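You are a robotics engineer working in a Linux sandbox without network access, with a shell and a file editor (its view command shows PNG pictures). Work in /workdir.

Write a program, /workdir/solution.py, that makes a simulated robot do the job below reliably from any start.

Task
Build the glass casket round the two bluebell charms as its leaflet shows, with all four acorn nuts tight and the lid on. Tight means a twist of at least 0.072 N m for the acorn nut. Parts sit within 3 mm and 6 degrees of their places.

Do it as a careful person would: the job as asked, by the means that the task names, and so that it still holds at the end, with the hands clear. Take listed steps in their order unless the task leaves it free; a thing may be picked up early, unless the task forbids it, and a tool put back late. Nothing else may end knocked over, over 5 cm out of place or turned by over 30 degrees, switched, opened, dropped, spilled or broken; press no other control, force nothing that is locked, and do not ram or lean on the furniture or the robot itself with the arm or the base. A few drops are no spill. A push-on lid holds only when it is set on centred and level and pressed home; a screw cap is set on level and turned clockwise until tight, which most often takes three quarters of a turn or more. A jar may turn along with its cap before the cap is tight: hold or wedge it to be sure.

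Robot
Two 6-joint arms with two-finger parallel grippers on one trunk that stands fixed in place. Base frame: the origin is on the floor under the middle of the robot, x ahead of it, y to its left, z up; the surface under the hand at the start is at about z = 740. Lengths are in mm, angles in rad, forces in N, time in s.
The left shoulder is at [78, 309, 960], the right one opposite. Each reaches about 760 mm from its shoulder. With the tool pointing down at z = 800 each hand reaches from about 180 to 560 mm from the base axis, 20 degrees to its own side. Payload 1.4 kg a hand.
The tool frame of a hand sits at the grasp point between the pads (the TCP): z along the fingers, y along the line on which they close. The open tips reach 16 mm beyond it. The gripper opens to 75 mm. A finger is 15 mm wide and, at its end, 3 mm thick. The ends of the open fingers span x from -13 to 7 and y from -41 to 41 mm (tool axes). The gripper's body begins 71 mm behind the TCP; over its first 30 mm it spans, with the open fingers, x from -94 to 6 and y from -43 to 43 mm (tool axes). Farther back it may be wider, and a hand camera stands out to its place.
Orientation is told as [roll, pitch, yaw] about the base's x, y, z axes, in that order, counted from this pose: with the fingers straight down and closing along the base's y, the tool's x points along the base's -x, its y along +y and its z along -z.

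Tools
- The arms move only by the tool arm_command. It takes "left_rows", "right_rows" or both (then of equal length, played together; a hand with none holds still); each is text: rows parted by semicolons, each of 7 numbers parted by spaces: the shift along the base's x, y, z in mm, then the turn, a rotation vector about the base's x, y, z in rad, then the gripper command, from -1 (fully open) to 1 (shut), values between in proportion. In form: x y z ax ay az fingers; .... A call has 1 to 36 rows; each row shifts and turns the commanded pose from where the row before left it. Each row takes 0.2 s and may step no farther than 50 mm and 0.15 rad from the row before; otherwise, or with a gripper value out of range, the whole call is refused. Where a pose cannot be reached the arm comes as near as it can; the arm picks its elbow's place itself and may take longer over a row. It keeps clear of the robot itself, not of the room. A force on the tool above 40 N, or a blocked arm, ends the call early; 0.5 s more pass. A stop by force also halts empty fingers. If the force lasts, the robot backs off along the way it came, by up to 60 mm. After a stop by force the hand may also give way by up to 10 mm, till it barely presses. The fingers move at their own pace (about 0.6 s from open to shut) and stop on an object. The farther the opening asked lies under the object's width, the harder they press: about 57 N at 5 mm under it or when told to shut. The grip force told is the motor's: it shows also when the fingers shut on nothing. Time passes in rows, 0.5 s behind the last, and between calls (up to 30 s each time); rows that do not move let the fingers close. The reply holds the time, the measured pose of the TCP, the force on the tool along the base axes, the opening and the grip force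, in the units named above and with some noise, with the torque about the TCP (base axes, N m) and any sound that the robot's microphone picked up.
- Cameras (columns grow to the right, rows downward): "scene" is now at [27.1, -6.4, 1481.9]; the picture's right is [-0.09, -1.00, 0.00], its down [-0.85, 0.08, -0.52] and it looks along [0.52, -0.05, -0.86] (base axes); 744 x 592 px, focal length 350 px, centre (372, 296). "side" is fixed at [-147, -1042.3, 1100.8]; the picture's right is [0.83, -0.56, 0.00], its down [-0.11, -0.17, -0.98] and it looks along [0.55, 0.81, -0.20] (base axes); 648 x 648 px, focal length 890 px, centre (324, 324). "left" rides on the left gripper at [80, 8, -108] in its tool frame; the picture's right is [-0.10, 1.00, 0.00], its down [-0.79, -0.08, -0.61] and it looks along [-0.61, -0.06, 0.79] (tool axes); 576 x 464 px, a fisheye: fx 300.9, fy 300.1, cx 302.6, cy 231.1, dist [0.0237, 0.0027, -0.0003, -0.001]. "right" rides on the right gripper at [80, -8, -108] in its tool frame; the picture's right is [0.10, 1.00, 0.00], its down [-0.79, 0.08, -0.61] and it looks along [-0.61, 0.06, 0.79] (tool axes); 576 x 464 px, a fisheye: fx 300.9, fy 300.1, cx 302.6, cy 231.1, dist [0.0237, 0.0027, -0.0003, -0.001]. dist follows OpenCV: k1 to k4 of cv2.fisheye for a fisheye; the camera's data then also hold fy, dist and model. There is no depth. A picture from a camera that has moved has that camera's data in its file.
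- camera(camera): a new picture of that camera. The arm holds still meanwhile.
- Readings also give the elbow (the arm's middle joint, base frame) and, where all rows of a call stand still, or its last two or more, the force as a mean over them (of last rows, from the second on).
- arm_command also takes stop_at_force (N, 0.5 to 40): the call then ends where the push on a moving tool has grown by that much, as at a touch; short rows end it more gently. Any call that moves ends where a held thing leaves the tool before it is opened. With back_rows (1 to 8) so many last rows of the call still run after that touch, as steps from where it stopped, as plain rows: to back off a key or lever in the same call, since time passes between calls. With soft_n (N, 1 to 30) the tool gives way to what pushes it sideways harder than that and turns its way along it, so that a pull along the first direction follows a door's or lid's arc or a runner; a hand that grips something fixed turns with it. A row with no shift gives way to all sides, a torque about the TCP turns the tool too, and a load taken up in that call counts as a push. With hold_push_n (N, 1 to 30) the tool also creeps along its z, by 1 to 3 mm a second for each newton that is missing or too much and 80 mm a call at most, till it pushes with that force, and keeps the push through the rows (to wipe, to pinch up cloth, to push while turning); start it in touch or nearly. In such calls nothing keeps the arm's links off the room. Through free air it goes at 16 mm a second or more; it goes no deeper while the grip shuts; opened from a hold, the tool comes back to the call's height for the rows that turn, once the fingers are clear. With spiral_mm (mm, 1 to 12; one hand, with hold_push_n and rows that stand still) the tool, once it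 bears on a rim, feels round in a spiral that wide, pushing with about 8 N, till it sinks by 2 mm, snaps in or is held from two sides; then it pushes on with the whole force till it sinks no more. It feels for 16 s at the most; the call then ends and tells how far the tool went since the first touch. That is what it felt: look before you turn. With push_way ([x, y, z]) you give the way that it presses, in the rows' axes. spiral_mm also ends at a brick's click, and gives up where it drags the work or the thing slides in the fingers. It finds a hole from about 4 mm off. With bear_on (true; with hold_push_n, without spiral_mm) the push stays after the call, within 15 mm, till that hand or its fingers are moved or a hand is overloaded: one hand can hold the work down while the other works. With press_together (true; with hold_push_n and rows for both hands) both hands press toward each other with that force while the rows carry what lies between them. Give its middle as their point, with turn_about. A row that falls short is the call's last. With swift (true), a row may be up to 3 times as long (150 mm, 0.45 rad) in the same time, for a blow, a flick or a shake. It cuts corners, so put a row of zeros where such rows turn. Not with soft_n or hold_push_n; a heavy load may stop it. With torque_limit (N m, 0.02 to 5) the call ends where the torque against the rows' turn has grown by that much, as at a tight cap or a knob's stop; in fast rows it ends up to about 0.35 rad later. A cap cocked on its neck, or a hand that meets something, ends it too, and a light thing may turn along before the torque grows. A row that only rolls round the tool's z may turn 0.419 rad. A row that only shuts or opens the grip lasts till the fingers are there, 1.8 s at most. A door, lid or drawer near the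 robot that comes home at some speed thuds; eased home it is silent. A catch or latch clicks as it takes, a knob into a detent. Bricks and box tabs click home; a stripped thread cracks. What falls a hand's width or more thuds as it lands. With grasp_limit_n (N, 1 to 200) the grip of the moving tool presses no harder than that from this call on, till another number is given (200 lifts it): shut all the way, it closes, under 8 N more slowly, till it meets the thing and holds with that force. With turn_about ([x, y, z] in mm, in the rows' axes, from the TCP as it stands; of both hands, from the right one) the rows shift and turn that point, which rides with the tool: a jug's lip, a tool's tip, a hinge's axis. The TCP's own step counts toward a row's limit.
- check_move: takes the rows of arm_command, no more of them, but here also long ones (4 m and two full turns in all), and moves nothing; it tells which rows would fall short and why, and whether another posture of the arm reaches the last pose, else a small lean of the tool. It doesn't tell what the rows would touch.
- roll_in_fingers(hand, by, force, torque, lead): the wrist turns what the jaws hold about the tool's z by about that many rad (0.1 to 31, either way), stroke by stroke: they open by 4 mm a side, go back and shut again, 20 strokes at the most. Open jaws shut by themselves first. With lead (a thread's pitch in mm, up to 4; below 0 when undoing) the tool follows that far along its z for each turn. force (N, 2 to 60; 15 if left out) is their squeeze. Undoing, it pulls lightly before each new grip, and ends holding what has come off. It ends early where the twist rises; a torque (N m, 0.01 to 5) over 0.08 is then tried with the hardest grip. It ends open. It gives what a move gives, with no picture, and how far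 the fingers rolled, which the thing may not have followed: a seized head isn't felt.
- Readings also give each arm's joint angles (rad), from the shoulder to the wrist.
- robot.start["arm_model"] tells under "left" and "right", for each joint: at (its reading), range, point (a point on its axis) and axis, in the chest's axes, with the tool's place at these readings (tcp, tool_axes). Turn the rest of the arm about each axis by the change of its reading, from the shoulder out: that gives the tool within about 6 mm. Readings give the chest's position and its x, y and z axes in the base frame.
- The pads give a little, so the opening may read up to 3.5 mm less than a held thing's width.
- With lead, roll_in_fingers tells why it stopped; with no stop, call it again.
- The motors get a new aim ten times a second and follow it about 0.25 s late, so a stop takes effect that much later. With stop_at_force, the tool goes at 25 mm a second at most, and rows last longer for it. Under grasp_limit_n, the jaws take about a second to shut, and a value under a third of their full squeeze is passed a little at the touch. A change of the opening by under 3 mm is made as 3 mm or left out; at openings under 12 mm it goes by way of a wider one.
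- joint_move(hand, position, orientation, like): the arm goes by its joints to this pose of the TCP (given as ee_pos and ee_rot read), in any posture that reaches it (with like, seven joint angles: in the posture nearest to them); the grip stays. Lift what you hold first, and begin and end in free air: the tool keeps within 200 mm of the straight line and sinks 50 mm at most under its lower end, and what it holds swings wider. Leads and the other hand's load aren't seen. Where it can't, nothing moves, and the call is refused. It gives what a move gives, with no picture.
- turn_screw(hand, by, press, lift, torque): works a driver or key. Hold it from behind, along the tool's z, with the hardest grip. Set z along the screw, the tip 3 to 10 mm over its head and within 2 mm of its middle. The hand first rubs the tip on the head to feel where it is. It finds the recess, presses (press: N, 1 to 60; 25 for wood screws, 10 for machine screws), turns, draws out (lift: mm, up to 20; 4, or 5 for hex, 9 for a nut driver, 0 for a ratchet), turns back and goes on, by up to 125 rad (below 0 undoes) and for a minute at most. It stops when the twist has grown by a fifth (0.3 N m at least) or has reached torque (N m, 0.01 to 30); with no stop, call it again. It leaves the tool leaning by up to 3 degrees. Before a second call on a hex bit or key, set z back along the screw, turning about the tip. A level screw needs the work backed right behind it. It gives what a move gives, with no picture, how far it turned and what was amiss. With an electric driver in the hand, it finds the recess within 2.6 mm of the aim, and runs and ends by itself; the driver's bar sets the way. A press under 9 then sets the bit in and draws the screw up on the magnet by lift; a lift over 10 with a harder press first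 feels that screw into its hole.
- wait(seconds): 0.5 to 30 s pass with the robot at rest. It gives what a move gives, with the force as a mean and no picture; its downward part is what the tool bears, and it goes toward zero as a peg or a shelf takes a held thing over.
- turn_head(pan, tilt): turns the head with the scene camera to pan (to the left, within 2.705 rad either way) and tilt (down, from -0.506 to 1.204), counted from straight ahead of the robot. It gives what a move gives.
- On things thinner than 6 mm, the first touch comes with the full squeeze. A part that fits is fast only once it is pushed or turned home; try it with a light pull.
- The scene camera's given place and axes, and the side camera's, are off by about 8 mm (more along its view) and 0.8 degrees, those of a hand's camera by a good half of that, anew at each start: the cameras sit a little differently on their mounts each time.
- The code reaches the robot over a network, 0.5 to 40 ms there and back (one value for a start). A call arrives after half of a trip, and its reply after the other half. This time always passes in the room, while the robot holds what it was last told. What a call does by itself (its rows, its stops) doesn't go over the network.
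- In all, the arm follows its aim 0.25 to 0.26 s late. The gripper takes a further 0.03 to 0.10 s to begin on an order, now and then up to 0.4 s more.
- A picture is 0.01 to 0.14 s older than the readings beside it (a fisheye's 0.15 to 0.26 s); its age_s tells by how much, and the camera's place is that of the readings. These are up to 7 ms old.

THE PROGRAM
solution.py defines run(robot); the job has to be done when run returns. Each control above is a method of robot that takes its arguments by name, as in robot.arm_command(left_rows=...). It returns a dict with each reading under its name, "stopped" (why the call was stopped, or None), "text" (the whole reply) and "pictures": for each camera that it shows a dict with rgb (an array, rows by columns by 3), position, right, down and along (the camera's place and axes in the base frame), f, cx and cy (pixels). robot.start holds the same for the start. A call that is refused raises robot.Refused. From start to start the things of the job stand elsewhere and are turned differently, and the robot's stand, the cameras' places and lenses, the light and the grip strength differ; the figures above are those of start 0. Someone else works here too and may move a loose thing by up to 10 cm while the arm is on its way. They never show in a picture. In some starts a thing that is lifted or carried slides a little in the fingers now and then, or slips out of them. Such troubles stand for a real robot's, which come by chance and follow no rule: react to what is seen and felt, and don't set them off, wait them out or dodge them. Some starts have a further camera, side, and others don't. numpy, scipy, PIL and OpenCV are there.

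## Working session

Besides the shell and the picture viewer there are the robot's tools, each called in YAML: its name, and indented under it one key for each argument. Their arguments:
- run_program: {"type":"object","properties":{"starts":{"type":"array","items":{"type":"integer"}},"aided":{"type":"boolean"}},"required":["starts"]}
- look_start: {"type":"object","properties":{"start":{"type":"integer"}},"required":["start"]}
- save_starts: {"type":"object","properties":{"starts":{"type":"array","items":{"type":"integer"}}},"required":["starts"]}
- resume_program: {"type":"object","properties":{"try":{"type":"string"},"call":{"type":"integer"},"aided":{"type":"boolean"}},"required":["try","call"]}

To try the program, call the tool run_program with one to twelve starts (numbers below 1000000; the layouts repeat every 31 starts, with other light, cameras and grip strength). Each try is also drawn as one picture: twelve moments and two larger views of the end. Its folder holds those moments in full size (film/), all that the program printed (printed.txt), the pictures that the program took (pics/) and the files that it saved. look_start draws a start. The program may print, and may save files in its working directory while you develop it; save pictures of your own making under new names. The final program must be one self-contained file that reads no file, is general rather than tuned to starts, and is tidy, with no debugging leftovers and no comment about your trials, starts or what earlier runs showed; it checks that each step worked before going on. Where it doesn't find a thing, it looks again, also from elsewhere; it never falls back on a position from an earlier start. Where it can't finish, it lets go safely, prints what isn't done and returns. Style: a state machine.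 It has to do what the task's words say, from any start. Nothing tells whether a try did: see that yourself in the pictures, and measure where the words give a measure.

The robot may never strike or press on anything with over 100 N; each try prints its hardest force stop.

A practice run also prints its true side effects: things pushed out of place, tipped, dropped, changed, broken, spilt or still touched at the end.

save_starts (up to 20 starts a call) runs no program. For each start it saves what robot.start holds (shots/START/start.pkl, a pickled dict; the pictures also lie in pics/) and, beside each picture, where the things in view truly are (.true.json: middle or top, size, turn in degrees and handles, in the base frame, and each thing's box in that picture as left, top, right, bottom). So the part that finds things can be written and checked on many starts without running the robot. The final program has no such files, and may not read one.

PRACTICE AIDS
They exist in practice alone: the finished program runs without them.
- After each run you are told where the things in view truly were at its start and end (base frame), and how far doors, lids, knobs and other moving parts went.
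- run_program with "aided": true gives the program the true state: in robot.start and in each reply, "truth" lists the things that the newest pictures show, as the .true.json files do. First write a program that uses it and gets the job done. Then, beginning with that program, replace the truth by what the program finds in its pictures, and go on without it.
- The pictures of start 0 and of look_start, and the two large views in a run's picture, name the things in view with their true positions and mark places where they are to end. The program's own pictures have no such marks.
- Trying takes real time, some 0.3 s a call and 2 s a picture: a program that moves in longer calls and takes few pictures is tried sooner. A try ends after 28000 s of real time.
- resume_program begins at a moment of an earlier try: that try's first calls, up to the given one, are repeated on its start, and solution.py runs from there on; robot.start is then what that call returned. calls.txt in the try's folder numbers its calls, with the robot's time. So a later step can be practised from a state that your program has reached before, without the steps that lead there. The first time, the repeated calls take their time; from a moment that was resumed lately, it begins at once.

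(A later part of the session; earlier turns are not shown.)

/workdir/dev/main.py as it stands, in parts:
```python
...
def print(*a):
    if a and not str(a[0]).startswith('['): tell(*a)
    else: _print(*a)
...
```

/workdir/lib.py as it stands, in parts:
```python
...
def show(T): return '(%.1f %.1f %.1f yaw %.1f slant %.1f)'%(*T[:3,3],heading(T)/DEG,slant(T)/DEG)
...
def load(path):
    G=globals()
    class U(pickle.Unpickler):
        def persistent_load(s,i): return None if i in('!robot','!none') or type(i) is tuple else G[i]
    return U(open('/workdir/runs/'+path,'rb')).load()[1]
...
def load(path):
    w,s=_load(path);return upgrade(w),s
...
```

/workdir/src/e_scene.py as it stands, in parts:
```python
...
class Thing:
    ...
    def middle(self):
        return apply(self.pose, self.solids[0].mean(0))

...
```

View /workdir/pics/a.png

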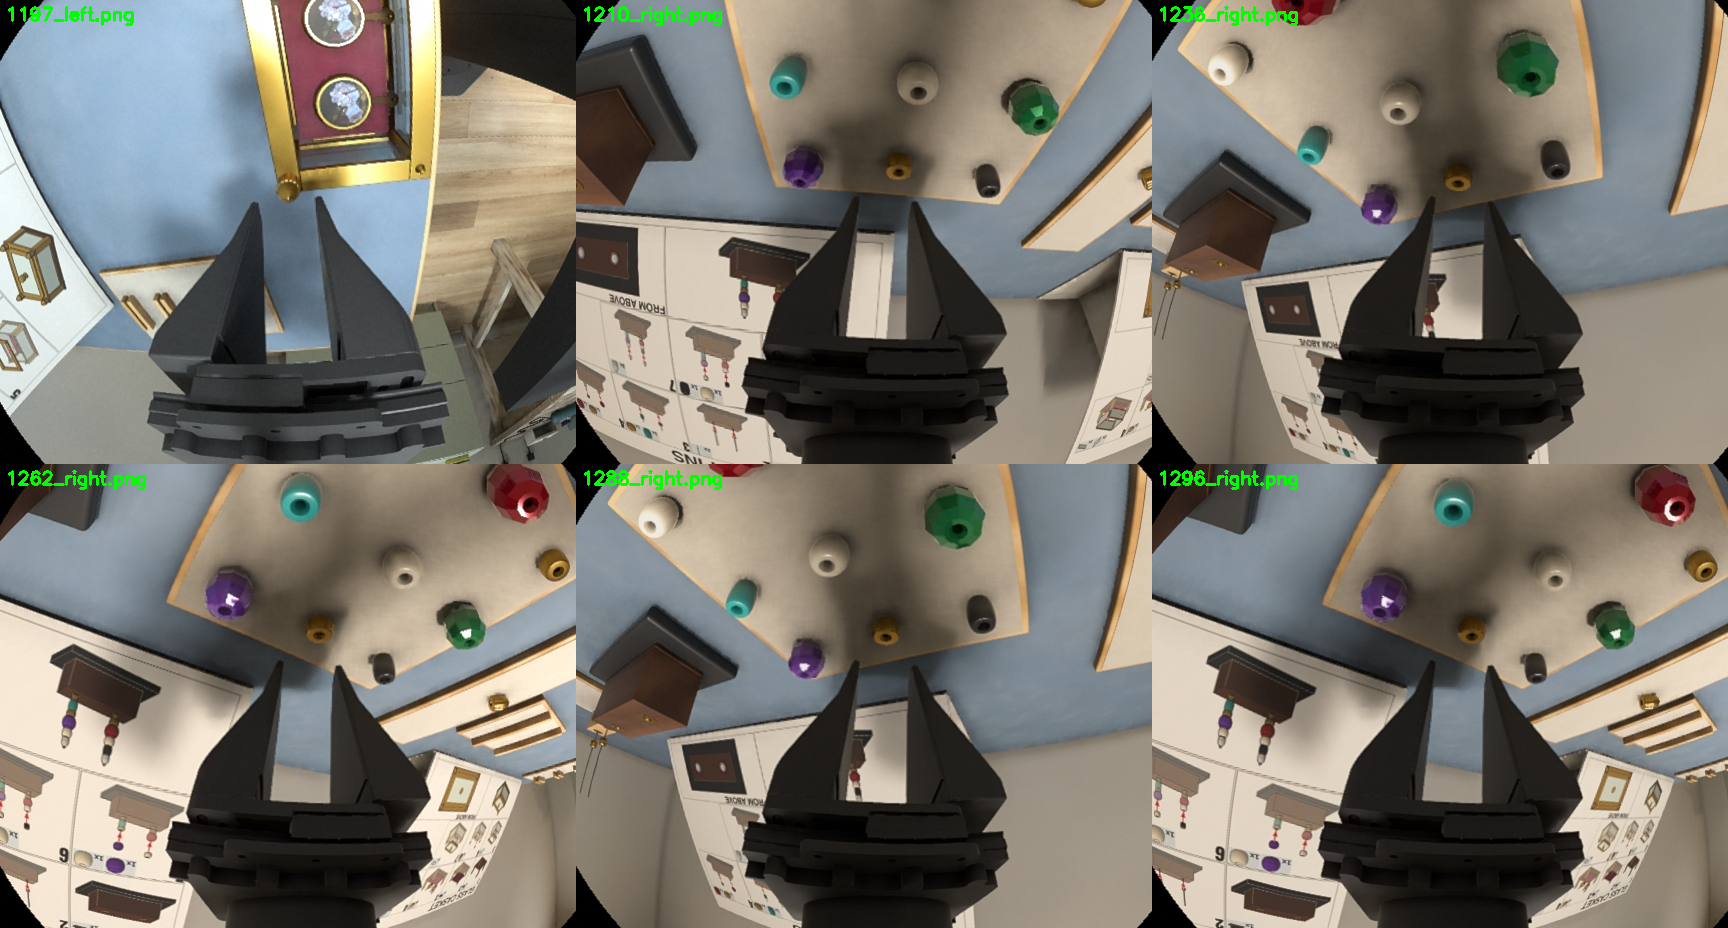

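View /workdir/pics/b.png

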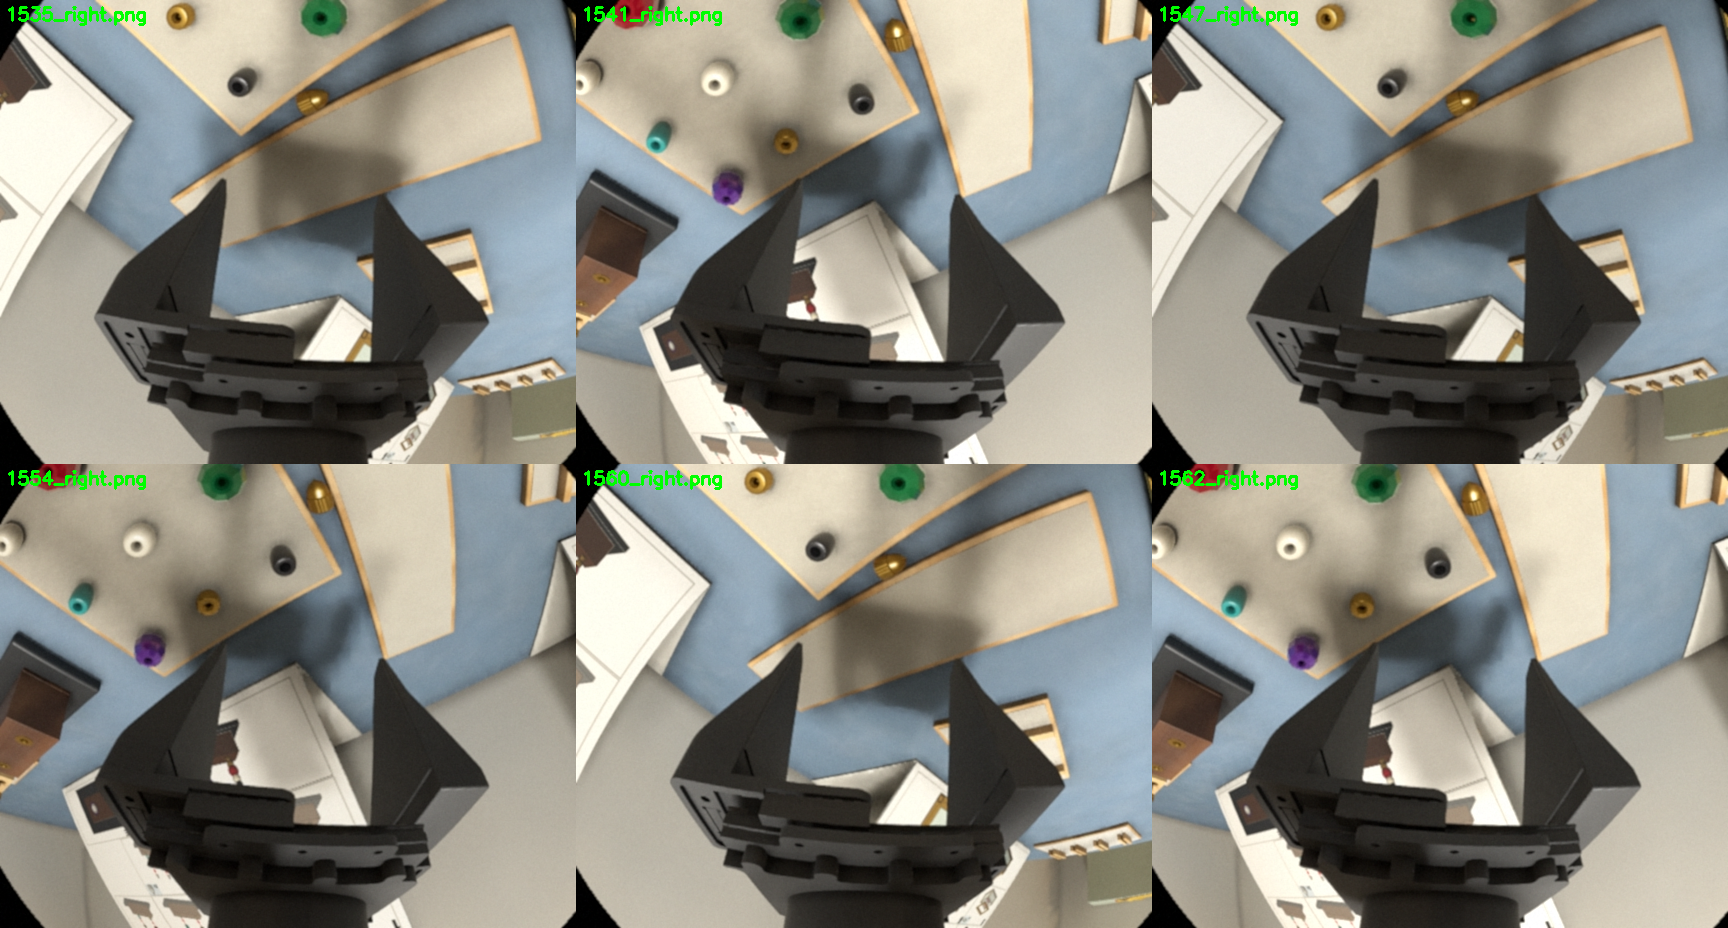

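View /workdir/pics/c.png

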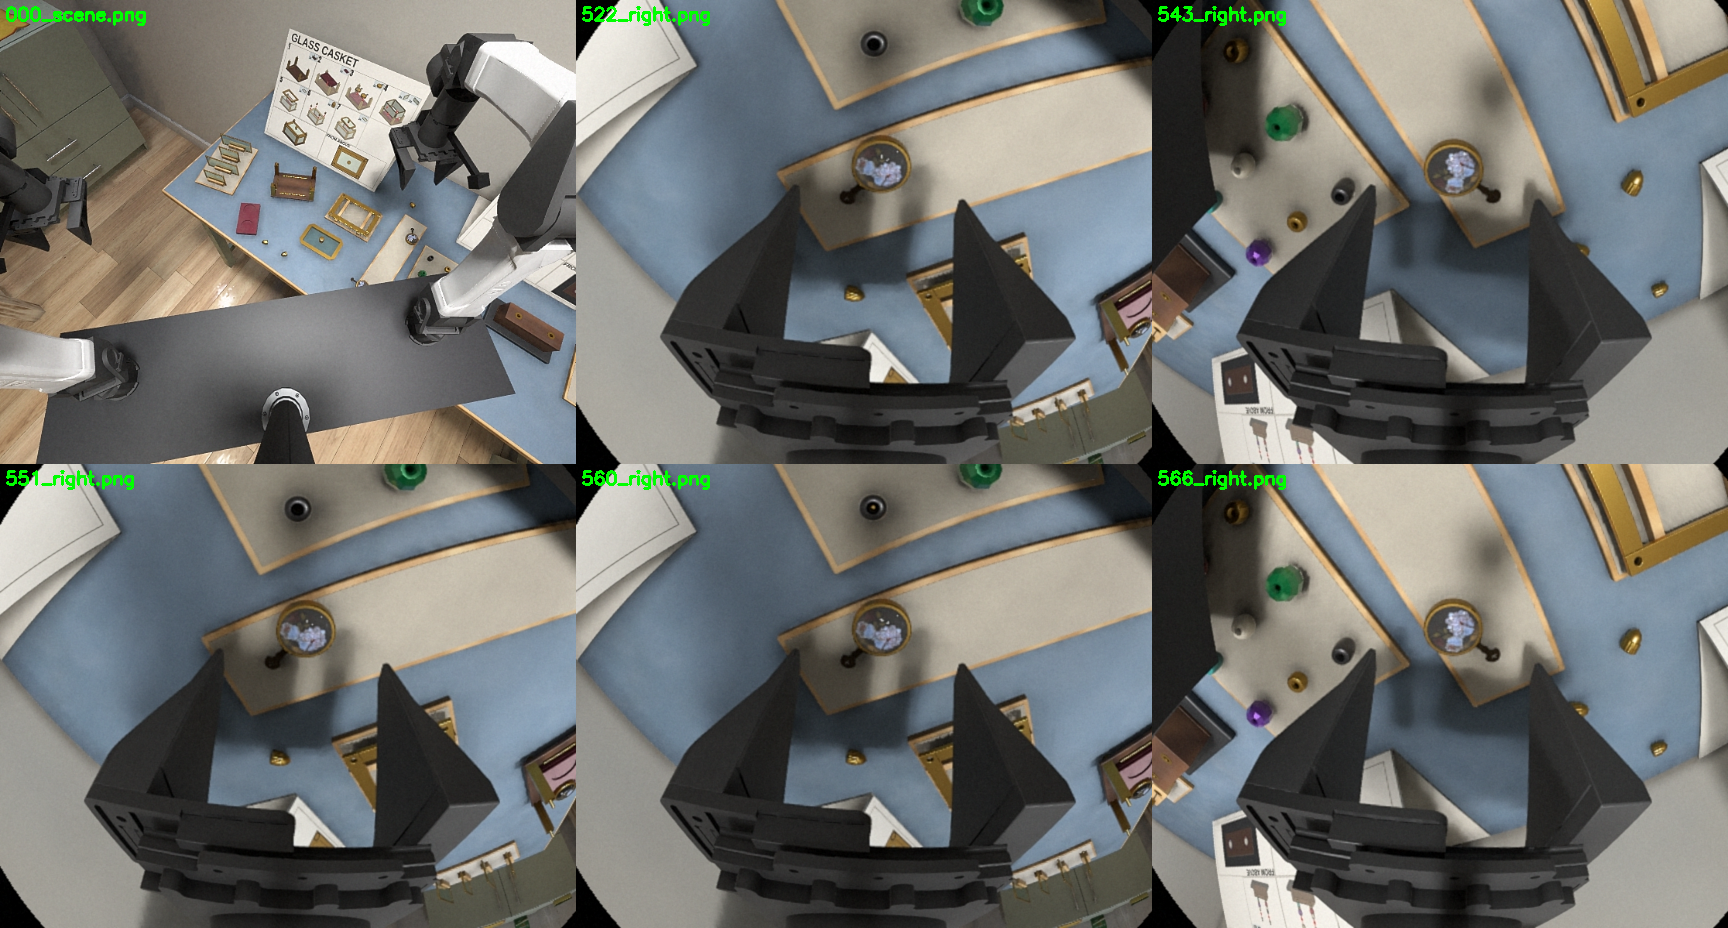

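```bash
cd /workdir && cat src/g_survey.py src/f_chart.py; sed -n '330,400p' src/h_worker.py; python3 build.py dbg QUIET=True MAXSET=2 'STOP_AT="place_base"' main
```

```text
# ---------------------------------------------------------------- knowing where everything is

LARGE = ("base", "cushion", "rack", "rim", "lid")
PANES = ("long pane", "short pane")
SMALL = {"charm": 2, "nut": 4}
HEAD_VIEWS = ((0, 0.95), (-0.4, 1.05), (0.4, 1.05), (0, 0.7))
LEAST_SCORE = {"charm": 0.27, "nut": 0.66}


class Surveyor(Rig):
    """Finds the large things with the head's camera, and the small ones with those of the hands."""

    def __init__(self, robot):
        super().__init__(robot)
        self.head_error, self.forgotten, self.vain_searches = np.eye(4), [], 0

    @property
    def base(self):
        return self.scene.one("base")

    def carrier(self, thing):
        return next((other for other in self.scene.things if thing in other.parts), None)

    def nearest_arm(self, place):
        return min(self.arms, key=lambda arm: arm.distance(place))

    def head_view(self, pan, tilt):
        for arm in self.arms:
            if not arm.parked:
                arm.park()
        self.call("turn_head", pan=pan, tilt=tilt)
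        view = View(self.robot.camera(camera="scene")["pictures"]["scene"])
        view.pose = self.head_error @ view.pose
        return view

    def take_stock(self):
        for angles in HEAD_VIEWS:
            found = lay_out(self.head_view(*angles))
            missing = [kind for kind in LARGE if not found.all(kind)]
            if not missing:
                self.scene.things, self.scene.outline = found.things, found.outline
                return
        raise Trouble("not found: " + ", ".join(missing))

    def calibrate_arms(self):
        """Calibrates both arms, and brings what only the head has seen into line with what they saw."""
        large = self.scene.all(*LARGE)
        surveyed = {thing: thing.pose for thing in self.scene.things}
        outline = np.c_[self.scene.outline, np.zeros(len(self.scene.outline))]
        for arm in self.arms:
            calibrate(self, arm, [self.base] + sorted(set(large) - {self.base}, key=lambda thing: arm.distance(thing.place))[:2])
            seen = [thing for thing in large if thing.anchor is not None]
            if len(seen) < 2:
                raise Trouble("the %s hand's camera does not find the parts" % arm.name)
            change = rigid_match(np.array([surveyed[thing][:3, 3] for thing in seen]), np.array([thing.place for thing in seen]))
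            for thing in self.scene.things:
                if thing.anchor is None and thing.kind not in ("slab", "guard") and self.carrier(thing) is None:
                    thing.put(change @ surveyed[thing])
            self.scene.outline = apply(change, outline)[:, :2].astype(np.float32)
        self.head_error, self.calibrated = change @ self.head_error, True
        self.scene.one("rim board").put(shift(z=TABLE - self.scene.one("rim").place[2]) @ self.scene.one("rim").pose)

    def review(self, angles=HEAD_VIEWS[0], radius=150):
        """Finds anew, with the head's camera, the large things that have been moved. Gives the rest of the picture."""
        view, held, shown = self.head_view(*angles), [arm.held for arm in self.arms], []
        for thing in self.scene.all(*LARGE):
            if thing in held or self.carrier(thing) is not None:
                continue
            others = [other for other in self.scene.things if other not in (thing, *thing.parts)
                      and other.kind not in SMALL and (other.kind, thing.kind) != ("rim board", "rim")]
            chart, paint = chart_of(self.scene, view, others, 0), paint_of(thing)
            here, fit = chart.locate(paint, thing.pose, 12, 0.08), chart.locate(paint, thing.pose, radius, np.pi / 2)
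            say('   review', thing.kind, here.score, fit.score, dif(thing.pose, fit.pose))
            if here.score < 0.5 and fit.score > max(here.score + 0.12, 0.4):
                thing.put(fit.pose)
                thing.anchor = None
                if thing.kind == "rim" and norm((thing.place - self.scene.one("rim board").place)[:2]) > 40:
                    thing.put(chart.locate(paint, shift(z=TABLE - thing.place[2]) @ thing.pose, 20, 0.1).pose)
            elif here.score > 0.4:
                shown += [apply(here.pose @ inv(thing.pose), body) for body in thing.bodies()]
        return view.without(*shown, margin=1)

    def overviews(self, arm):
        """Poses from which a hand's camera looks down on the table."""
        poses = [hand_pose(shoulder(arm.side) + rz(azimuth) @ (r, 0, z), azimuth + turn, tilt)
                 for azimuth in np.arange(-40, 81, 15) * DEG * -arm.side for r in (240, 330, 420, 510) for z in (-40, 60)
                 for turn in (0, 1.3, -1.3) for tilt in (0, 0.3)]
        return [T for T in poses if arm.spare(T) > SPARE and T[0, 3] > 200 and arm.room(T) > 30]

    def is_new(self, kind, place, but=None, share=1.0):
        return all(norm((thing.middle - place)[:2]) > share * (14, 26, 30)[(thing.kind, kind).count("charm")]
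                   for thing in self.scene.all(*SMALL) if thing is not but)

    def is_frame(self, place):
        """Whether brass that is seen at a place belongs to the lid, the rim or a pane."""
        return any(thing.distance(place[None])[0] < 1.5 for thing in self.scene.all("lid", "rim", *PANES))

    def strangers(self, view, but=None, close=True, everywhere=False):
        """Nuts and charms in a picture that are not known yet, as (kind, place); and the view that was searched."""
        low = self.scene.all(*SMALL, "nut board")
        chart = chart_of(self.scene, view, [thing for thing in self.scene.things if thing not in low], 3 if close else 1, everywhere)
        for board in self.scene.all("nut board") if close else ():
            fit = refine([chart.view.showing(40 * chart.tints["table"])], board.shape, board.pose, (3, 3, 0.01, 1e-4, 1e-4, 0.01), 4)
            board.pose = fit.pose if fit.score > 0.3 else board.pose
        found = []
        for _, kind, place in chart.small_things(close):
            if everywhere:
                for _ in range(2):
                    place = view.on_level(view.pixel(place), levels_at(self.scene, place, 0)[-1] + 9)
            room = self.scene.free_around(place[None], low + self.scene.all(*PLATES, *PANES) * everywhere)[0]
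            if abs(place[1]) < 560 and room > 1 and self.is_new(kind, place, but):
                found.append((kind, place))
        return found, chart.view

    def doubt_around(self, place):
        """Has the charms and nuts near a place studied anew before they are handled."""
        for thing in self.scene.all(*SMALL):
            thing.studied &= norm(thing.place - place) > 150

    def missing(self):
        return [kind for kind, count in SMALL.items() for _ in range(count - len(self.scene.all(kind)))]

    def search_table(self, centre, dropped=False):
        """Looks over the table, first near that place, until all charms and nuts are known."""
        found, blanks = self.strangers(self.review(), close=False)[0], []
        spots = GRID[self.scene.free_around(GRID, self.scene.all(*SMALL, *PLATES, *PANES)) > 4]
        weight = 1 / (1 + (norm(spots - centre[:2], axis=1) / 150) ** 2)
        poses = [(arm, T) for arm in self.arms if arm.held is None for T in self.overviews(arm)]

        def overlooked(view, margin):
            return np.all([overlooks(view, spots + margin * corner) for corner in CORNERS], axis=0)

        def gain(arm, T):
            arm.open_view.pose = T @ arm.mount
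            return weight[overlooked(arm.open_view, 8)].sum() * (0.6 if arm.parked else 1)

        for k in range(16):
            say('overview', k, [(k, p[:2].round()) for k, p in found])
            for kind, place in found:
                fresh = self.is_new(kind, place) and sum(norm(place - blank) < 20 for blank in blanks) < 2
                if self.missing() and fresh and not self.take_in(kind, place):
                    blanks.append(place)
            if not self.missing():
                return
            if k == 6:
                found = self.strangers(self.review(HEAD_VIEWS[1]), close=False)[0]
                continue
            arm, T = poses.pop(np.argmax([gain(*entry) for entry in poses]))
            arm.grip = -1.0
            arm.travel(T)
            found, view = self.strangers(arm.look(), everywhere=dropped or k > 3)
            weight[overlooked(arm.open_view, 8)] *= 0.3
            weight[overlooked(view, 14)] *= 0.1
        self.vain_searches += 1
        raise Trouble("not found: a " + " and a ".join(self.missing()))

    def take_in(self, kind, place):
        """Studies what may be a charm or nut, and keeps it if it is one."""
        thing = self.scene.add(kind, flat(*place[:2], levels_at(self.scene, place, 0.1)[-1], 0))
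        try:
            self.study(thing, SMALL)
        except Lost:
            self.scene.things.remove(thing)
            return False
        for other in self.forgotten:
            if other.kind == thing.kind and norm(other.middle - thing.middle) < 15:
                thing.failures = other.failures
        kin = [other for other in self.scene.all(thing.kind) if other is not thing]
        if len(kin) == SMALL[thing.kind]:
            # One too many: one of the others has been moved since it was seen.
            loose = [other for other in kin if self.carrier(other) is None]
            self.scene.things.remove(min(loose or [thing], key=lambda other: norm(other.place - thing.place)))
        return True

    def study(self, thing, kinds=()):
        """Looks at a charm or nut from two sides, to tell how it lies and which of the kinds it is."""
        views, free, upright = [], [arm for arm in self.arms if arm.held is None], stands(thing) and not kinds
        for turn in (0.7, -0.9):
            _, T, arm = min(((*arm.overlook(thing.middle, turn), arm) for arm in free),
                            key=lambda way: way[0] + 0.1 * way[2].distance(thing.middle) + 1000 * bool(views and way[2] is not views[0].arm))
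            if T is None:
                raise Lost(thing, "cannot be looked at")
            arm.grip = -1.0
            arm.travel(T)
            views.append(arm.look())
            place, spread = thing.middle, 8
            if len(views) == 1 or not thing.studied:
                near = [other for _, other in self.strangers(views[-1], thing)[0] if norm(other - place) < 45]
                place, spread = min(near, key=lambda other: norm(other - thing.middle), default=place), 18
            thing.studied, hope = False, 0
            for kind in kinds or [thing.kind]:
                fit = fit_nut(self.scene, views, place, spread, upright) if kind == "nut" else fit_charm(self.scene, views, place, spread)
                say('   study', arm.name[0], kind, fit.score, fit.pose is not None and show(fit.pose), place[:2].round())
                merit = fit.score / LEAST_SCORE[kind] * (1 + 0.15 * min(self.vain_searches + (not kinds), 2))
                hope = max(hope, merit)
                if merit > 1 and self.is_new(kind, fit.pose[:3, 3], thing, 0.6) and not self.is_frame(Thing(kind, fit.pose).middle):
                    thing.become(kind, fit.pose)
                    thing.studied, thing.views = True, views
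                    break
            if hope < 0.5:
                break
        if not thing.studied:
            raise Lost(thing)

    def look_at(self, place, turn, distance=110):
        """A picture of a place by the nearer of the free hands."""
        arm = min(self.arms, key=lambda arm: (arm.held is not None, arm.distance(place)))
        arm.grip = -1.0
        arm.travel(arm.viewpoint(place, turn, distance=distance))
        return arm.look()

    def find_again(self, thing):
        """Seeks a large part that has been moved or has fallen."""
        fits = []
        for angles, turn in zip(HEAD_VIEWS, (0.3, -0.9, 1.0)):
            self.review(angles, 250)
            view = self.look_at(thing.place + 15 * UP, turn, 130)
            apart = view if thing is self.base else view.without(*self.base.bodies())
            if thing.kind in ("base", "rack") and (sight(self, apart, thing, 25) or sight(self, apart, thing, within=110, turn=np.pi / 2)):
                return
            fits.append(fit_anyhow(self.scene, view, thing, thing.place))
            say('   anyhow', thing.kind, fits[-1].score, fits[-1].pose is not None and show(fits[-1].pose))
            if best(fits).score > 0.5 - 0.08 * len(fits):
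                thing.put(best(fits).pose)
                thing.anchor = None
                if rests(thing.kind, thing.pose):
                    thing.put(flat(*thing.place[:2], rest_level(thing.pose), heading(thing.pose)))
                    sight(self, apart, thing)
                return
        raise Lost(thing, "is not found")


# ---------------------------------------------------------------- finding things by their colours

def pane_paint(k, half):
    """Where a pane shows in the rack, and where a longer one would."""
    spots = [(s * x, (k - 1.5) * PANE_PITCH, z) for s in (1, -1) for x in (40, 45, 50) for z in (30, 40, 50)]
    return ("glass" if half > 40 else "no glass", spots)


# Points of each thing, and the colour that they show.
PAINT = {
    "cushion": [("crimson", patch(45, 25, 12, 9)), ("table", frame(55, 35, 6))],
    "rim board": [("brass", frame(57.5, 37.5, 21, 6)), ("cream", patch(20, 14, 8)), ("solid", frame(67, 47, 8)),
                  ("table", frame(78, 60, 8))],
    "lid": [("brass", [p for p in frame(51, 31, 10, 4) if abs(p[0]) + abs(p[1]) < 76]), ("table", frame(62, 42, 6)),
            ("blue", frame(38, 18, 8))],
    "base": [("wood", patch(44, 24, 12, 9)), ("solid", frame(61, 41, 12)), ("table", frame(73, 53, 8)),
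             ("solid", [(x, y, z) for x, y in STUDS for z in (21, 30, 40, 50)] * 2)],
    "rack": [("solid", frame(61, 91, 8)), ("table", frame(72, 102, 8)), ("wood or brass", patch(24, 72, 21, 48) * 3)],
    "nut board": [("cream", patch(130, 30, 8, 15)), ("table", frame(142, 42, 6, 8))],
    "bead board": [("cream", frame(80, 70, 8) + patch(25, 25, 8, 51) * 4), ("table", frame(92, 82, 6)),
                   ("bead", [(x, y, 21) for x in (-50, 0, 50) for y in (-50, 0, 50)] * 2)],
    "leaflet": [("paper", [(z * LEAFLET_LEAN, y, z) for z in (6, 30, 60, 90) for y in np.linspace(-205, 205, 30)]),
                ("table", [(-7, y, 0) for y in np.linspace(-220, 220, 60)]),
                ("table", [(z * LEAFLET_LEAN, y, z) for z in (0, 6, 12, 21, 30, 40) for y in (-220, 220)] * 3)],
    "rim": [("brass", frame(57.5, 37.5, 4, 5)), ("no brass", frame(70, 50, 4) + frame(45, 25, 4))],
}


def paint_of(thing):
    paint = PAINT[thing.kind]
    if thing.kind == "rack":
        return paint + [pane_paint(round(seat[1, 3] / PANE_PITCH + 1.5), part.solids[0, 1, 0]) for part, seat in thing.parts.items()]
    return [("solid" if thing.parts and tint == "wood" else tint, points) for tint, points in paint]


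def ramp(value, zero, one):
    return np.clip((value - zero) / (one - zero), -1, 1)


def overlooks(view, spots):
    """Which spots of the table the camera sees, and steeply enough to tell small things."""
    eye = view.pose[:3, 3]
    spots = np.concatenate([spots[..., :2], np.full(spots.shape[:-1] + (1,), TABLE + 8)], -1)
    return view.shows(view.pixel(spots)) & (norm(spots[..., :2] - eye[:2], axis=-1) < 1.15 * (eye[2] - TABLE))


class Chart:
    """A picture sorted into colours, each told relative to the table's blue."""

    def __init__(self, view, blue_spots):
        self.view, light = view, np.log(view.image + 4)
        hues = np.dstack([light[..., 0] - light[..., 2], light[..., 1] - (light[..., 0] + light[..., 2]) / 2, light.mean(2)])
        uv = view.pixel(np.c_[blue_spots, np.full(len(blue_spots), TABLE)])
        uv = uv[view.shows(uv)]
        seen = view.sample(uv[None], hues)[0] if len(uv) >= 20 else hues[view.hidden == 0][::20]
        red, green, light = (hues - np.median(seen[abs(seen[:, 0] - np.percentile(seen[:, 0], 20)) < 0.1], axis=0)).transpose(2, 0, 1)
        table = ramp(np.hypot(red, 2.2 * green), 0.18, 0.08)
        brass = np.minimum(ramp(red, 0.58, 0.8), ramp(green, 0.05, 0.11))
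        cream = np.minimum(ramp(np.hypot(red - 0.38, 2.2 * green), 0.2, 0.1), ramp(light, -0.9, -0.7))
        glass = ramp(green - 0.1 * np.maximum(red - 0.4, 0), 0.035, 0.06)
        self.tints = {
            "table": table, "solid": -table, "blue": ramp(red, 0.3, 0.15), "brass": brass, "no brass": -brass,
            "pure brass": np.minimum(brass, ramp(green, 0.11, 0.16)), "yellow": np.maximum(ramp(green + red / 2, 0.18, 0.36), 0),
            "dark or brass": np.maximum(brass, np.minimum(-table, ramp(light, -0.1, -0.3))),
            "cream": cream, "glass": glass, "no glass": -glass, "bead": -np.maximum(cream, table),
            "crimson": np.minimum(ramp(green, -0.2, -0.35), ramp(red, 0.3, 0.5)), "wood or brass": ramp(red, 0.5, 0.7),
            "wood": np.minimum(ramp(np.hypot(red - 0.72, 2.5 * (green + 0.05)), 0.33, 0.18), ramp(light, -0.1, -0.3)),
            "paper": np.minimum(ramp(red, 0.15, 0.25), np.maximum(ramp(light, 0, 0.15), 0))}

    def values(self, tint, points):
        """How well each point shows that colour, from -1 to 1; 0 where it is not seen."""
        uv = self.view.pixel(points)
        return self.view.sample(uv, self.tints[tint]) * self.view.shows(uv)

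    def merits(self, paint, poses):
        """How well a thing at each of the poses matches the picture, at most 1."""
        poses = np.array(poses)
        return sum(self.values(tint, np.array(points) @ poses[:, :3, :3].transpose(0, 2, 1) + poses[:, None, :3, 3]).sum(1)
                   for tint, points in paint) / sum(len(points) for _, points in paint)

    def locate(self, paint, near, radius, turn=np.pi, cell=5.0):
        """The best match for a thing within that radius of a pose, and turned by no more than `turn` from it."""
        pad = int(max(np.abs(points).max() for _, points in paint) * 1.3 / cell) + 2
        n = int(radius / cell)
        axis = np.arange(-n - pad, n + pad + 1) * cell
        grid = np.stack(np.meshgrid(axis, axis, [0.0], indexing="ij"), -1)[:, :, 0] + near[:3, 3]
        layers = {(tint, z): self.values(tint, grid + (0, 0, z)) for tint, points in paint for z in {p[2] for p in points}}
        outside = 1e6 * (norm(grid[pad:-pad, pad:-pad] - near[:3, 3], axis=2) > radius)
        starts = []
        for yaw in heading(near) + np.linspace(-turn, turn, int(turn / 0.07) + 2):
            total = sum(layers[tint, p[2]][i:i + 2 * n + 1, j:j + 2 * n + 1] for tint, points in paint
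                        for p, (i, j, _) in zip(points, np.round(points @ rz(yaw).T / cell).astype(int) + pad)) - outside
            i, j = np.unravel_index(total.argmax(), total.shape)
            starts.append((total[i, j], flat(*grid[i + pad, j + pad], yaw)))
        return best(self.climb(paint, T) for _, T in sorted(starts, key=lambda start: -start[0])[:4])

    def climb(self, paint, T):
        for step in (3, 3, 2, 1.5, 1, 0.5):
            trials = [moved(T, np.array([x, y, 0, 0, 0, a / 80]) * step) for x, y, a in itertools.product((0, -1, 1), repeat=3)]
            merits = self.merits(paint, trials)
            T = trials[merits.argmax()]
        return Fit(T, merits.max())

    def table_outline(self):
        axis = np.arange(-900.0, 901, 5)
        blue = self.values("table", np.stack(np.meshgrid(axis + 400, axis, [TABLE], indexing="ij"), -1)[:, :, 0]) > 0.5
        blue = cv2.morphologyEx(blue.astype(np.uint8), cv2.MORPH_OPEN, np.ones((3, 3)))
        _, labels, sizes, _ = cv2.connectedComponentsWithStats(cv2.dilate(blue, np.ones((9, 9))))
        cells = np.argwhere((labels == sizes[1:, -1].argmax() + 1) & (blue > 0))
        return cv2.convexHull((axis[cells] + (400, 0)).astype(np.float32))[:, 0]

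    def small_things(self, close=True):
        """What looks like a nut or a charm: (merit, kind, place), best first."""
        eye, cell = self.view.pose[:3, 3], 1.5
        axis = np.arange(-1.2, 1.2, cell / (eye[2] - TABLE)) * (eye[2] - TABLE)
        grid = np.stack(np.meshgrid(axis + eye[0], axis + eye[1], [TABLE + 9], indexing="ij"), -1)[:, :, 0]
        r = norm(np.indices((37, 37)) - 18, axis=0) * cell

        def mean(image, inner, outer):
            ring = ((r >= inner) & (r < outer)).astype(np.float32)
            return cv2.filter2D(image, -1, ring / ring.sum())

        if close:
            brass, yellow = self.values("pure brass", grid), self.values("yellow", grid)
            ring = mean(cv2.dilate(yellow, np.ones((3, 3))), 14.5, 18)
            maps = {"charm": ring - mean(yellow, 0, 10) - 0.7 * mean(yellow, 24, 27),
                    "nut": (mean(brass, 0, 5.5) - mean(brass, 12, 16)) / 2}
        else:
            dark, brass = self.values("dark or brass", grid), self.values("brass", grid)
            maps = {"charm": mean(dark, 10, 17) * 0.9 - mean(dark, 23, 27) * 0.4 + 0.1,
                    "nut": (mean(brass, 0, 4) + mean(dark, 0, 5.5) - 2 * mean(dark, 12, 16)) / 4}
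        kept, seen = [], overlooks(self.view, grid)
        for kind, merit in maps.items():
            peaks = np.argwhere((merit == cv2.dilate(merit, np.ones((9, 9)))) & (merit > (0.55 if close else 0.33)) & seen)
            for i, j in sorted(peaks, key=lambda peak: -merit[tuple(peak)]):
                if all(norm(grid[i, j] - place) > (26 if other == "charm" else 11) for _, other, place in kept):
                    kept.append((merit[i, j], kind, grid[i, j]))
        return sorted(kept, key=lambda entry: -entry[0])


GRID_PITCH = 12
GRID = np.array(list(itertools.product(range(160, 820, GRID_PITCH), range(-540, 541, GRID_PITCH))), float)
LEAST_MERIT = {"cushion": 0.5, "rim board": 0.5, "lid": 0.5, "base": 0.5, "rack": 0.42, "nut board": 0.5, "leaflet": 0.5}


def lay_out(view):
    """The large things, and the table's outline, as the head's camera shows them."""
    scene = Scene()
    chart = Chart(view.without(*scene.add("slab", np.eye(4)).bodies()), GRID)
    scene.outline = chart.table_outline()
    scene.add("guard", np.eye(4))

    def add(thing, radius, turn, least):
        fit = chart.locate(paint_of(thing), thing.pose, radius, turn)
        say(thing.kind, fit.score)
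        if fit.score > least:
            thing.put(fit.pose)
            scene.things += [thing, *thing.parts]
            chart.view = chart.view.without(*thing.bodies(), margin=0)

    for kind, least in LEAST_MERIT.items():
        thing = Thing(kind, flat(470, 30, TABLE, 0))
        if kind == "rack":
            thing.parts = {Thing(name + " pane", None): shift(0, (k - 1.5) * PANE_PITCH, BOARD)
                           for k, name in enumerate(("short", "long") * 2)}
        add(thing, 540, np.pi, least)
    for board in scene.all("rim board"):
        scene.add("rim", board.pose @ shift(z=RIM_REST))
    for leaflet in scene.all("leaflet"):
        depth = apply(inv(leaflet.pose), np.c_[scene.outline, scene.outline[:, 0]])[:, 0].max()
        scene.add("wall", leaflet.pose @ shift(max(depth, 180)))
    # The other kit stands to the right, in line with this one. The leaflet that was found may be that of either kit.
    for leaflet, base in zip(scene.all("leaflet"), scene.all("base")):
        ours = apply(inv(leaflet.pose), base.place)[1] < 350
        add(Thing("leaflet", leaflet.pose @ shift(y=-700 if ours else 700)), 150, 0.1, 0.15)
        for board in scene.all("nut board"):
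            add(Thing("bead board", flat(*board.place, heading(leaflet.pose)) @ shift(y=-140)), 130, 0.1, 0.15)
    return scene
                self.study(thing)
            choices = seating_grips(thing)
            chosen = plan(self, thing, targets, choices, end_cost=seating_cost)
            if chosen is not None and (chosen.cost < 20 + 10 * k or self.carrier(thing) is not None):
                return chosen
            staging = plan(self, thing, self.resting_poses(thing, endings(self, thing, targets, choices)))
            if staging is not None:
                self.shift_to(thing, staging)
            elif chosen is not None:
                return chosen
            else:
                self.free(thing)
        raise Trouble("no way to bring the %s to its seat" % thing.kind)
```

run_program:
  starts: [249,253,273]
  aided: true

```text
start 249: the program ran to its end; ended at 389 s after 157 calls; force stops 0; side effects: none; picture: runs/068_start249/film.png
truly, at the start (base frame, mm): casket base middle [561.0, 133.0, 773.0], turned 59.0 degrees; velvet cushion middle [403.0, 164.0, 746.0], turned 27.0 degrees; bluebell charm middle [355.0, -48.0, 746.0], turned 84.0 degrees; bluebell charm middle [773.0, -202.0, 752.0], turned 159.0 degrees; long pane middle [611.0, 360.0, 771.0], turned -77.0 degrees; short pane middle [564.0, 349.0, 771.0], turned -77.0 degrees; long pane middle [517.0, 338.0, 771.0], turned -77.0 degrees; short pane middle [470.0, 327.0, 771.0], turned -77.0 degrees; casket rim middle [569.0, -56.0, 759.0], turned -96.0 degrees; casket lid middle [449.0, -59.0, 753.0], turned -92.0 degrees; acorn nut middle [344.0, -1.0, 747.0], turned 157.0 degrees; acorn nut middle [373.0, -114.0, 747.0], turned -128.0 degrees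; acorn nut middle [368.0, 93.0, 747.0], turned -3.0 degrees; acorn nut middle [548.0, -251.0, 746.0], turned -130.0 degrees; rim board middle [569.0, -56.0, 748.0], turned -96.0 degrees; fluted bead middle [460.0, -295.0, 752.0], turned 0.0 degrees
truly, at the end (base frame, mm): casket base middle [561.0, 133.0, 773.0], turned 59.0 degrees; velvet cushion middle [403.0, 164.0, 746.0], turned 27.0 degrees; bluebell charm middle [355.0, -48.0, 746.0], turned 84.0 degrees; bluebell charm middle [773.0, -202.0, 752.0], turned 159.0 degrees; long pane middle [611.0, 360.0, 771.0], turned -77.0 degrees; short pane middle [564.0, 349.0, 771.0], turned -77.0 degrees; long pane middle [517.0, 338.0, 771.0], turned -77.0 degrees; short pane middle [470.0, 327.0, 771.0], turned -77.0 degrees; casket rim middle [569.0, -56.0, 759.0], turned -96.0 degrees; casket lid middle [377.0, -204.0, 753.0], turned -96.0 degrees; acorn nut middle [344.0, -1.0, 747.0], turned 157.0 degrees; acorn nut middle [373.0, -114.0, 747.0], turned -128.0 degrees; acorn nut middle [368.0, 93.0, 747.0], turned -3.0 degrees; acorn nut middle [548.0, -251.0, 746.0], turned -130.0 degrees; acorn board middle [629.0, -210.0, 744.0], turned -94.0 degrees; barrel bead middle [570.0, -295.0, 756.0], turned 0.0 degrees
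[125] find_parts: not found: a charm
[157] END place_base setbacks 1 tight 0 seated 0

start 253: the program ran to its end; ended at 474 s after 179 calls; force stops 0; side effects: none; picture: runs/068_start253/film.png
truly, at the start (base frame, mm): casket base middle [518.0, -110.0, 773.0], turned 74.0 degrees; velvet cushion middle [429.0, 38.0, 746.0], turned 167.0 degrees; bluebell charm middle [192.0, -229.0, 754.0], turned -46.0 degrees; bluebell charm middle [301.0, -411.0, 754.0], turned -113.0 degrees; long pane middle [694.0, 50.0, 771.0], turned -121.0 degrees; short pane middle [653.0, 74.0, 771.0], turned -121.0 degrees; long pane middle [611.0, 99.0, 771.0], turned -121.0 degrees; short pane middle [570.0, 123.0, 771.0], turned -121.0 degrees; casket rim middle [390.0, -267.0, 759.0], turned -133.0 degrees; casket lid middle [326.0, -156.0, 753.0], turned -132.0 degrees; acorn nut middle [402.0, -449.0, 747.0], turned 19.0 degrees; acorn nut middle [305.0, -47.0, 747.0], turned 100.0 degrees; acorn nut middle [517.0, -472.0, 747.0], turned 44.0 degrees; acorn nut middle [349.0, 1.0, 747.0], turned 81.0 degrees; acorn board middle [258.0, -343.0, 744.0], turned -137.0 degrees; rim board middle [390.0, -267.0, 748.0], turned -133.0 degrees
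truly, at the end (base frame, mm): casket base middle [518.0, -110.0, 773.0], turned 74.0 degrees; velvet cushion middle [429.0, 38.0, 746.0], turned 167.0 degrees; bluebell charm middle [192.0, -229.0, 754.0], turned -46.0 degrees; bluebell charm middle [301.0, -411.0, 754.0], turned -113.0 degrees; long pane middle [694.0, 50.0, 771.0], turned -121.0 degrees; short pane middle [653.0, 74.0, 771.0], turned -121.0 degrees; long pane middle [611.0, 99.0, 771.0], turned -121.0 degrees; short pane middle [570.0, 123.0, 771.0], turned -121.0 degrees; casket rim middle [390.0, -267.0, 759.0], turned -133.0 degrees; casket lid middle [399.0, -61.0, 753.0], turned 77.0 degrees; acorn nut middle [402.0, -449.0, 747.0], turned 19.0 degrees; acorn nut middle [305.0, -47.0, 747.0], turned 100.0 degrees; acorn nut middle [517.0, -472.0, 747.0], turned 44.0 degrees; acorn nut middle [349.0, 1.0, 747.0], turned 81.0 degrees; barrel bead middle [230.0, -435.0, 756.0], turned -45.0 degrees; acorn board middle [258.0, -343.0, 744.0], turned -137.0 degrees
[146] find_parts: not found: a charm
[179] END place_base setbacks 1 tight 0 seated 0

start 273: the program ran to its end; ended at 193 s after 79 calls; force stops 0; side effects: none; picture: runs/068_start273/film.png
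truly, at the start (base frame, mm): casket base middle [533.0, 13.0, 773.0], turned 179.0 degrees; velvet cushion middle [398.0, 104.0, 746.0], turned 70.0 degrees; bluebell charm middle [767.0, -330.0, 746.0], turned 167.0 degrees; bluebell charm middle [364.0, -424.0, 746.0], turned 125.0 degrees; long pane middle [624.0, 245.0, 771.0], turned -88.0 degrees; short pane middle [576.0, 244.0, 771.0], turned -88.0 degrees; long pane middle [528.0, 243.0, 771.0], turned -88.0 degrees; short pane middle [480.0, 241.0, 771.0], turned -88.0 degrees; casket rim middle [560.0, -158.0, 759.0], turned -90.0 degrees; casket lid middle [413.0, -120.0, 753.0], turned 7.0 degrees; acorn nut middle [543.0, -283.0, 754.0], turned 47.0 degrees; acorn nut middle [424.0, -26.0, 747.0], turned -6.0 degrees; acorn nut middle [344.0, -216.0, 747.0], turned 88.0 degrees; acorn nut middle [550.0, -334.0, 746.0], turned -67.0 degrees; fluted bead middle [460.0, -395.0, 752.0], turned 0.0 degrees; acorn board middle [537.0, -286.0, 744.0], turned -91.0 degrees
truly, at the end (base frame, mm): casket base middle [533.0, 13.0, 773.0], turned 179.0 degrees; velvet cushion middle [398.0, 104.0, 746.0], turned 70.0 degrees; bluebell charm middle [767.0, -330.0, 746.0], turned 167.0 degrees; bluebell charm middle [364.0, -424.0, 746.0], turned 125.0 degrees; long pane middle [624.0, 245.0, 771.0], turned -88.0 degrees; short pane middle [576.0, 244.0, 771.0], turned -88.0 degrees; long pane middle [528.0, 243.0, 771.0], turned -88.0 degrees; short pane middle [480.0, 241.0, 771.0], turned -88.0 degrees; casket rim middle [560.0, -158.0, 759.0], turned -90.0 degrees; casket lid middle [413.0, -120.0, 753.0], turned 7.0 degrees; acorn nut middle [543.0, -283.0, 754.0], turned 47.0 degrees; acorn nut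 middle [424.0, -26.0, 747.0], turned -6.0 degrees; acorn nut middle [344.0, -216.0, 747.0], turned 88.0 degrees; acorn nut middle [550.0, -334.0, 746.0], turned -67.0 degrees; acorn board middle [537.0, -286.0, 744.0], turned -91.0 degrees; barrel bead middle [570.0, -395.0, 756.0], turned 0.0 degrees
[79] END place_base setbacks 0 tight 0 seated 0
```

```bash
cd /workdir && export OMP_NUM_THREADS=1 && ls runs/068_start*/ck_* && cat > t8.py <<'EOF'
from lib import *
for n in (249,253,273):
    w=load(sorted(glob.glob(f'runs/068_start{n}/ck_*.pkl'))[-1]);print(n)
    for t in w.scene.things:
        if t.kind in('bead board','nut board','leaflet','wall','charm','nut','slab','guard'): print('  ',t.kind,show(t.pose),t.middle[:2].round())
EOF
python3 t8.py; for n in 249 253 273; do grep -E "^\[[0-9]+\] (bead board|nut board|leaflet)" runs/068_start$n/detail.txt; done; sed -n '/^SOLIDS/,/^}/p' src/*.py; sed -n '/^class Scene/,/^class Hand/p' src/e_scene.py; grep -n "PLATES *=" src/*.py
```

```text
runs/068_start249/ck_0044_find_parts.pkl
runs/068_start249/ck_0125_recover.pkl
runs/068_start249/ck_0157_find_parts.pkl
runs/068_start249/ck_0157_place_base.pkl
runs/068_start253/ck_0044_find_parts.pkl
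runs/068_start253/ck_0146_recover.pkl
runs/068_start253/ck_0179_find_parts.pkl
runs/068_start253/ck_0179_place_base.pkl
runs/068_start273/ck_0044_find_parts.pkl
runs/068_start273/ck_0079_place_base.pkl
[7] nut board 0.9
[7] leaflet 0.83
[7] leaflet 0.83
[7] bead board 0.86
[7] nut board 0.66
[7] leaflet 0.93
[7] leaflet 0.22
[7] bead board 0.31
[7] nut board 0.95
[7] leaflet 0.8
[7] leaflet 0.8
[7] bead board 0.85
SOLIDS = {
    "base": [centred(65, 45, 0, FLOOR)] + [((x - 6, y - 6, 0), (x + 6, y + 6, POST_TOP)) for x, y in STUDS]
    + [((x - 2, y - 2, 0), (x + 2, y + 2, STUD_TOP)) for x, y in STUDS],
    "rim": [((-64, y - 6.5, 0), (64, y + 6.5, RIM_THICK)) for y in (-37.5, 37.5)]
    + [((x - 6.5, -44, 0), (x + 6.5, 44, RIM_THICK)) for x in (-57.5, 57.5)],
    "lid": [centred(56, 36, 0, 10), centred(7, 7, 0, 26)],
    "cushion": [centred(49, 29, 0, 12)],
    "charm": [centred(16.5, 7, 0, 8), centred(7, 16.5, 0, 8), centred(13, 13, 0, 11), ((0, -5, 2), (35, 5, 7))],
    "nut": [centred(6, 6, 0, 14), centred(3, 3, 0, 18)],
    "rack": [centred(65, 95, 0, BOARD)] + [((-29, y - 8, 0), (29, y + 8, 20)) for y in (-72, -24, 24, 72)],
    "long pane": [centred(54, 1.5, 0, PANE_HEIGHT)],
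    "short pane": [centred(34, 1.5, 0, PANE_HEIGHT)],
    "rim board": [centred(70, 50, 0, BOARD)] + [((x - 4, -46, 0), (x + 4, 46, RIM_REST)) for x in (-36, 36)],
    "nut board": [centred(135, 35, 0, BOARD)],
    "bead board": [centred(85, 75, 0, BOARD), centred(62, 62, 0, 30), ((-70, -330, 0), (70, -110, 70)), ((-90, -520, 0), (90, -330, 140))],
    "leaflet": [((z * LEAFLET_LEAN - 3, -214, 0), (200, 214, z + 20)) for z in range(0, 260, 20)],
    "wall": [((15, -900, 0), (300, 900, 900))],
    "slab": [((-200, -445, 810), (155, 445, 890))],
    "guard": [((-200, -460, 795), (172, 460, 900))],
}
class Scene:
    def __init__(self):
        self.things, self.outline = [], None

    def add(self, kind, T):
        self.things.append(Thing(kind, T))
        return self.things[-1]

    def all(self, *kinds):
        return [thing for thing in self.things if thing.kind in kinds]

    def one(self, kind):
        return self.all(kind)[0]

    def inside(self, points):
        """How far points are from the table's edge, inward."""
        return np.array([cv2.pointPolygonTest(self.outline, (float(p[0]), float(p[1])), True) for p in points])

    def free_around(self, points, ignore=()):
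        """For points on the table, the distance to the nearest thing or edge."""
        points = np.c_[points[:, :2], np.full(len(points), TABLE + 4)]
        return np.min([self.inside(points)] + [thing.distance(points) for thing in self.things if thing not in ignore], axis=0)

    def clearance(self, points, ignore=(), table=True):
        """The least distance of the points from the things and the table."""
        least = min(points[:, 2].min() - TABLE, 40) if table else 40
        for thing in self.things:
            if thing in ignore:
                continue
            corners = thing.corners()
            near = points[((points > corners.min(0) - least) & (points < corners.max(0) + least)).all(1)]
            if len(near):
                least = min(least, thing.distance(near).min())
            if least <= 0:
                break
        return least


# ---------------------------------------------------------------- moving among the things

SPARE = 18.0


class Hand(Arm):
src/f_sight.py:12:PLATES = ("base", "cushion", "rack", "rim board", "nut board")Traceback (most recent call last):
  File "/workdir/t8.py", line 3, in <module>
    w=load(sorted(glob.glob(f'runs/068_start{n}/ck_*.pkl'))[-1]);print(n)
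  File "/workdir/lib.py", line 91, in load
    w,s=_load(path);return upgrade(w),s
        ~~~~~^^^^^^
  File "/workdir/lib.py", line 60, in load
    return U(open('/workdir/runs/'+path,'rb')).load()[1]
             ~~~~^^^^^^^^^^^^^^^^^^^^^^^^^^^^
FileNotFoundError: [Errno 2] No such file or directory: '/workdir/runs/runs/068_start249/ck_0157_place_base.pkl'
```

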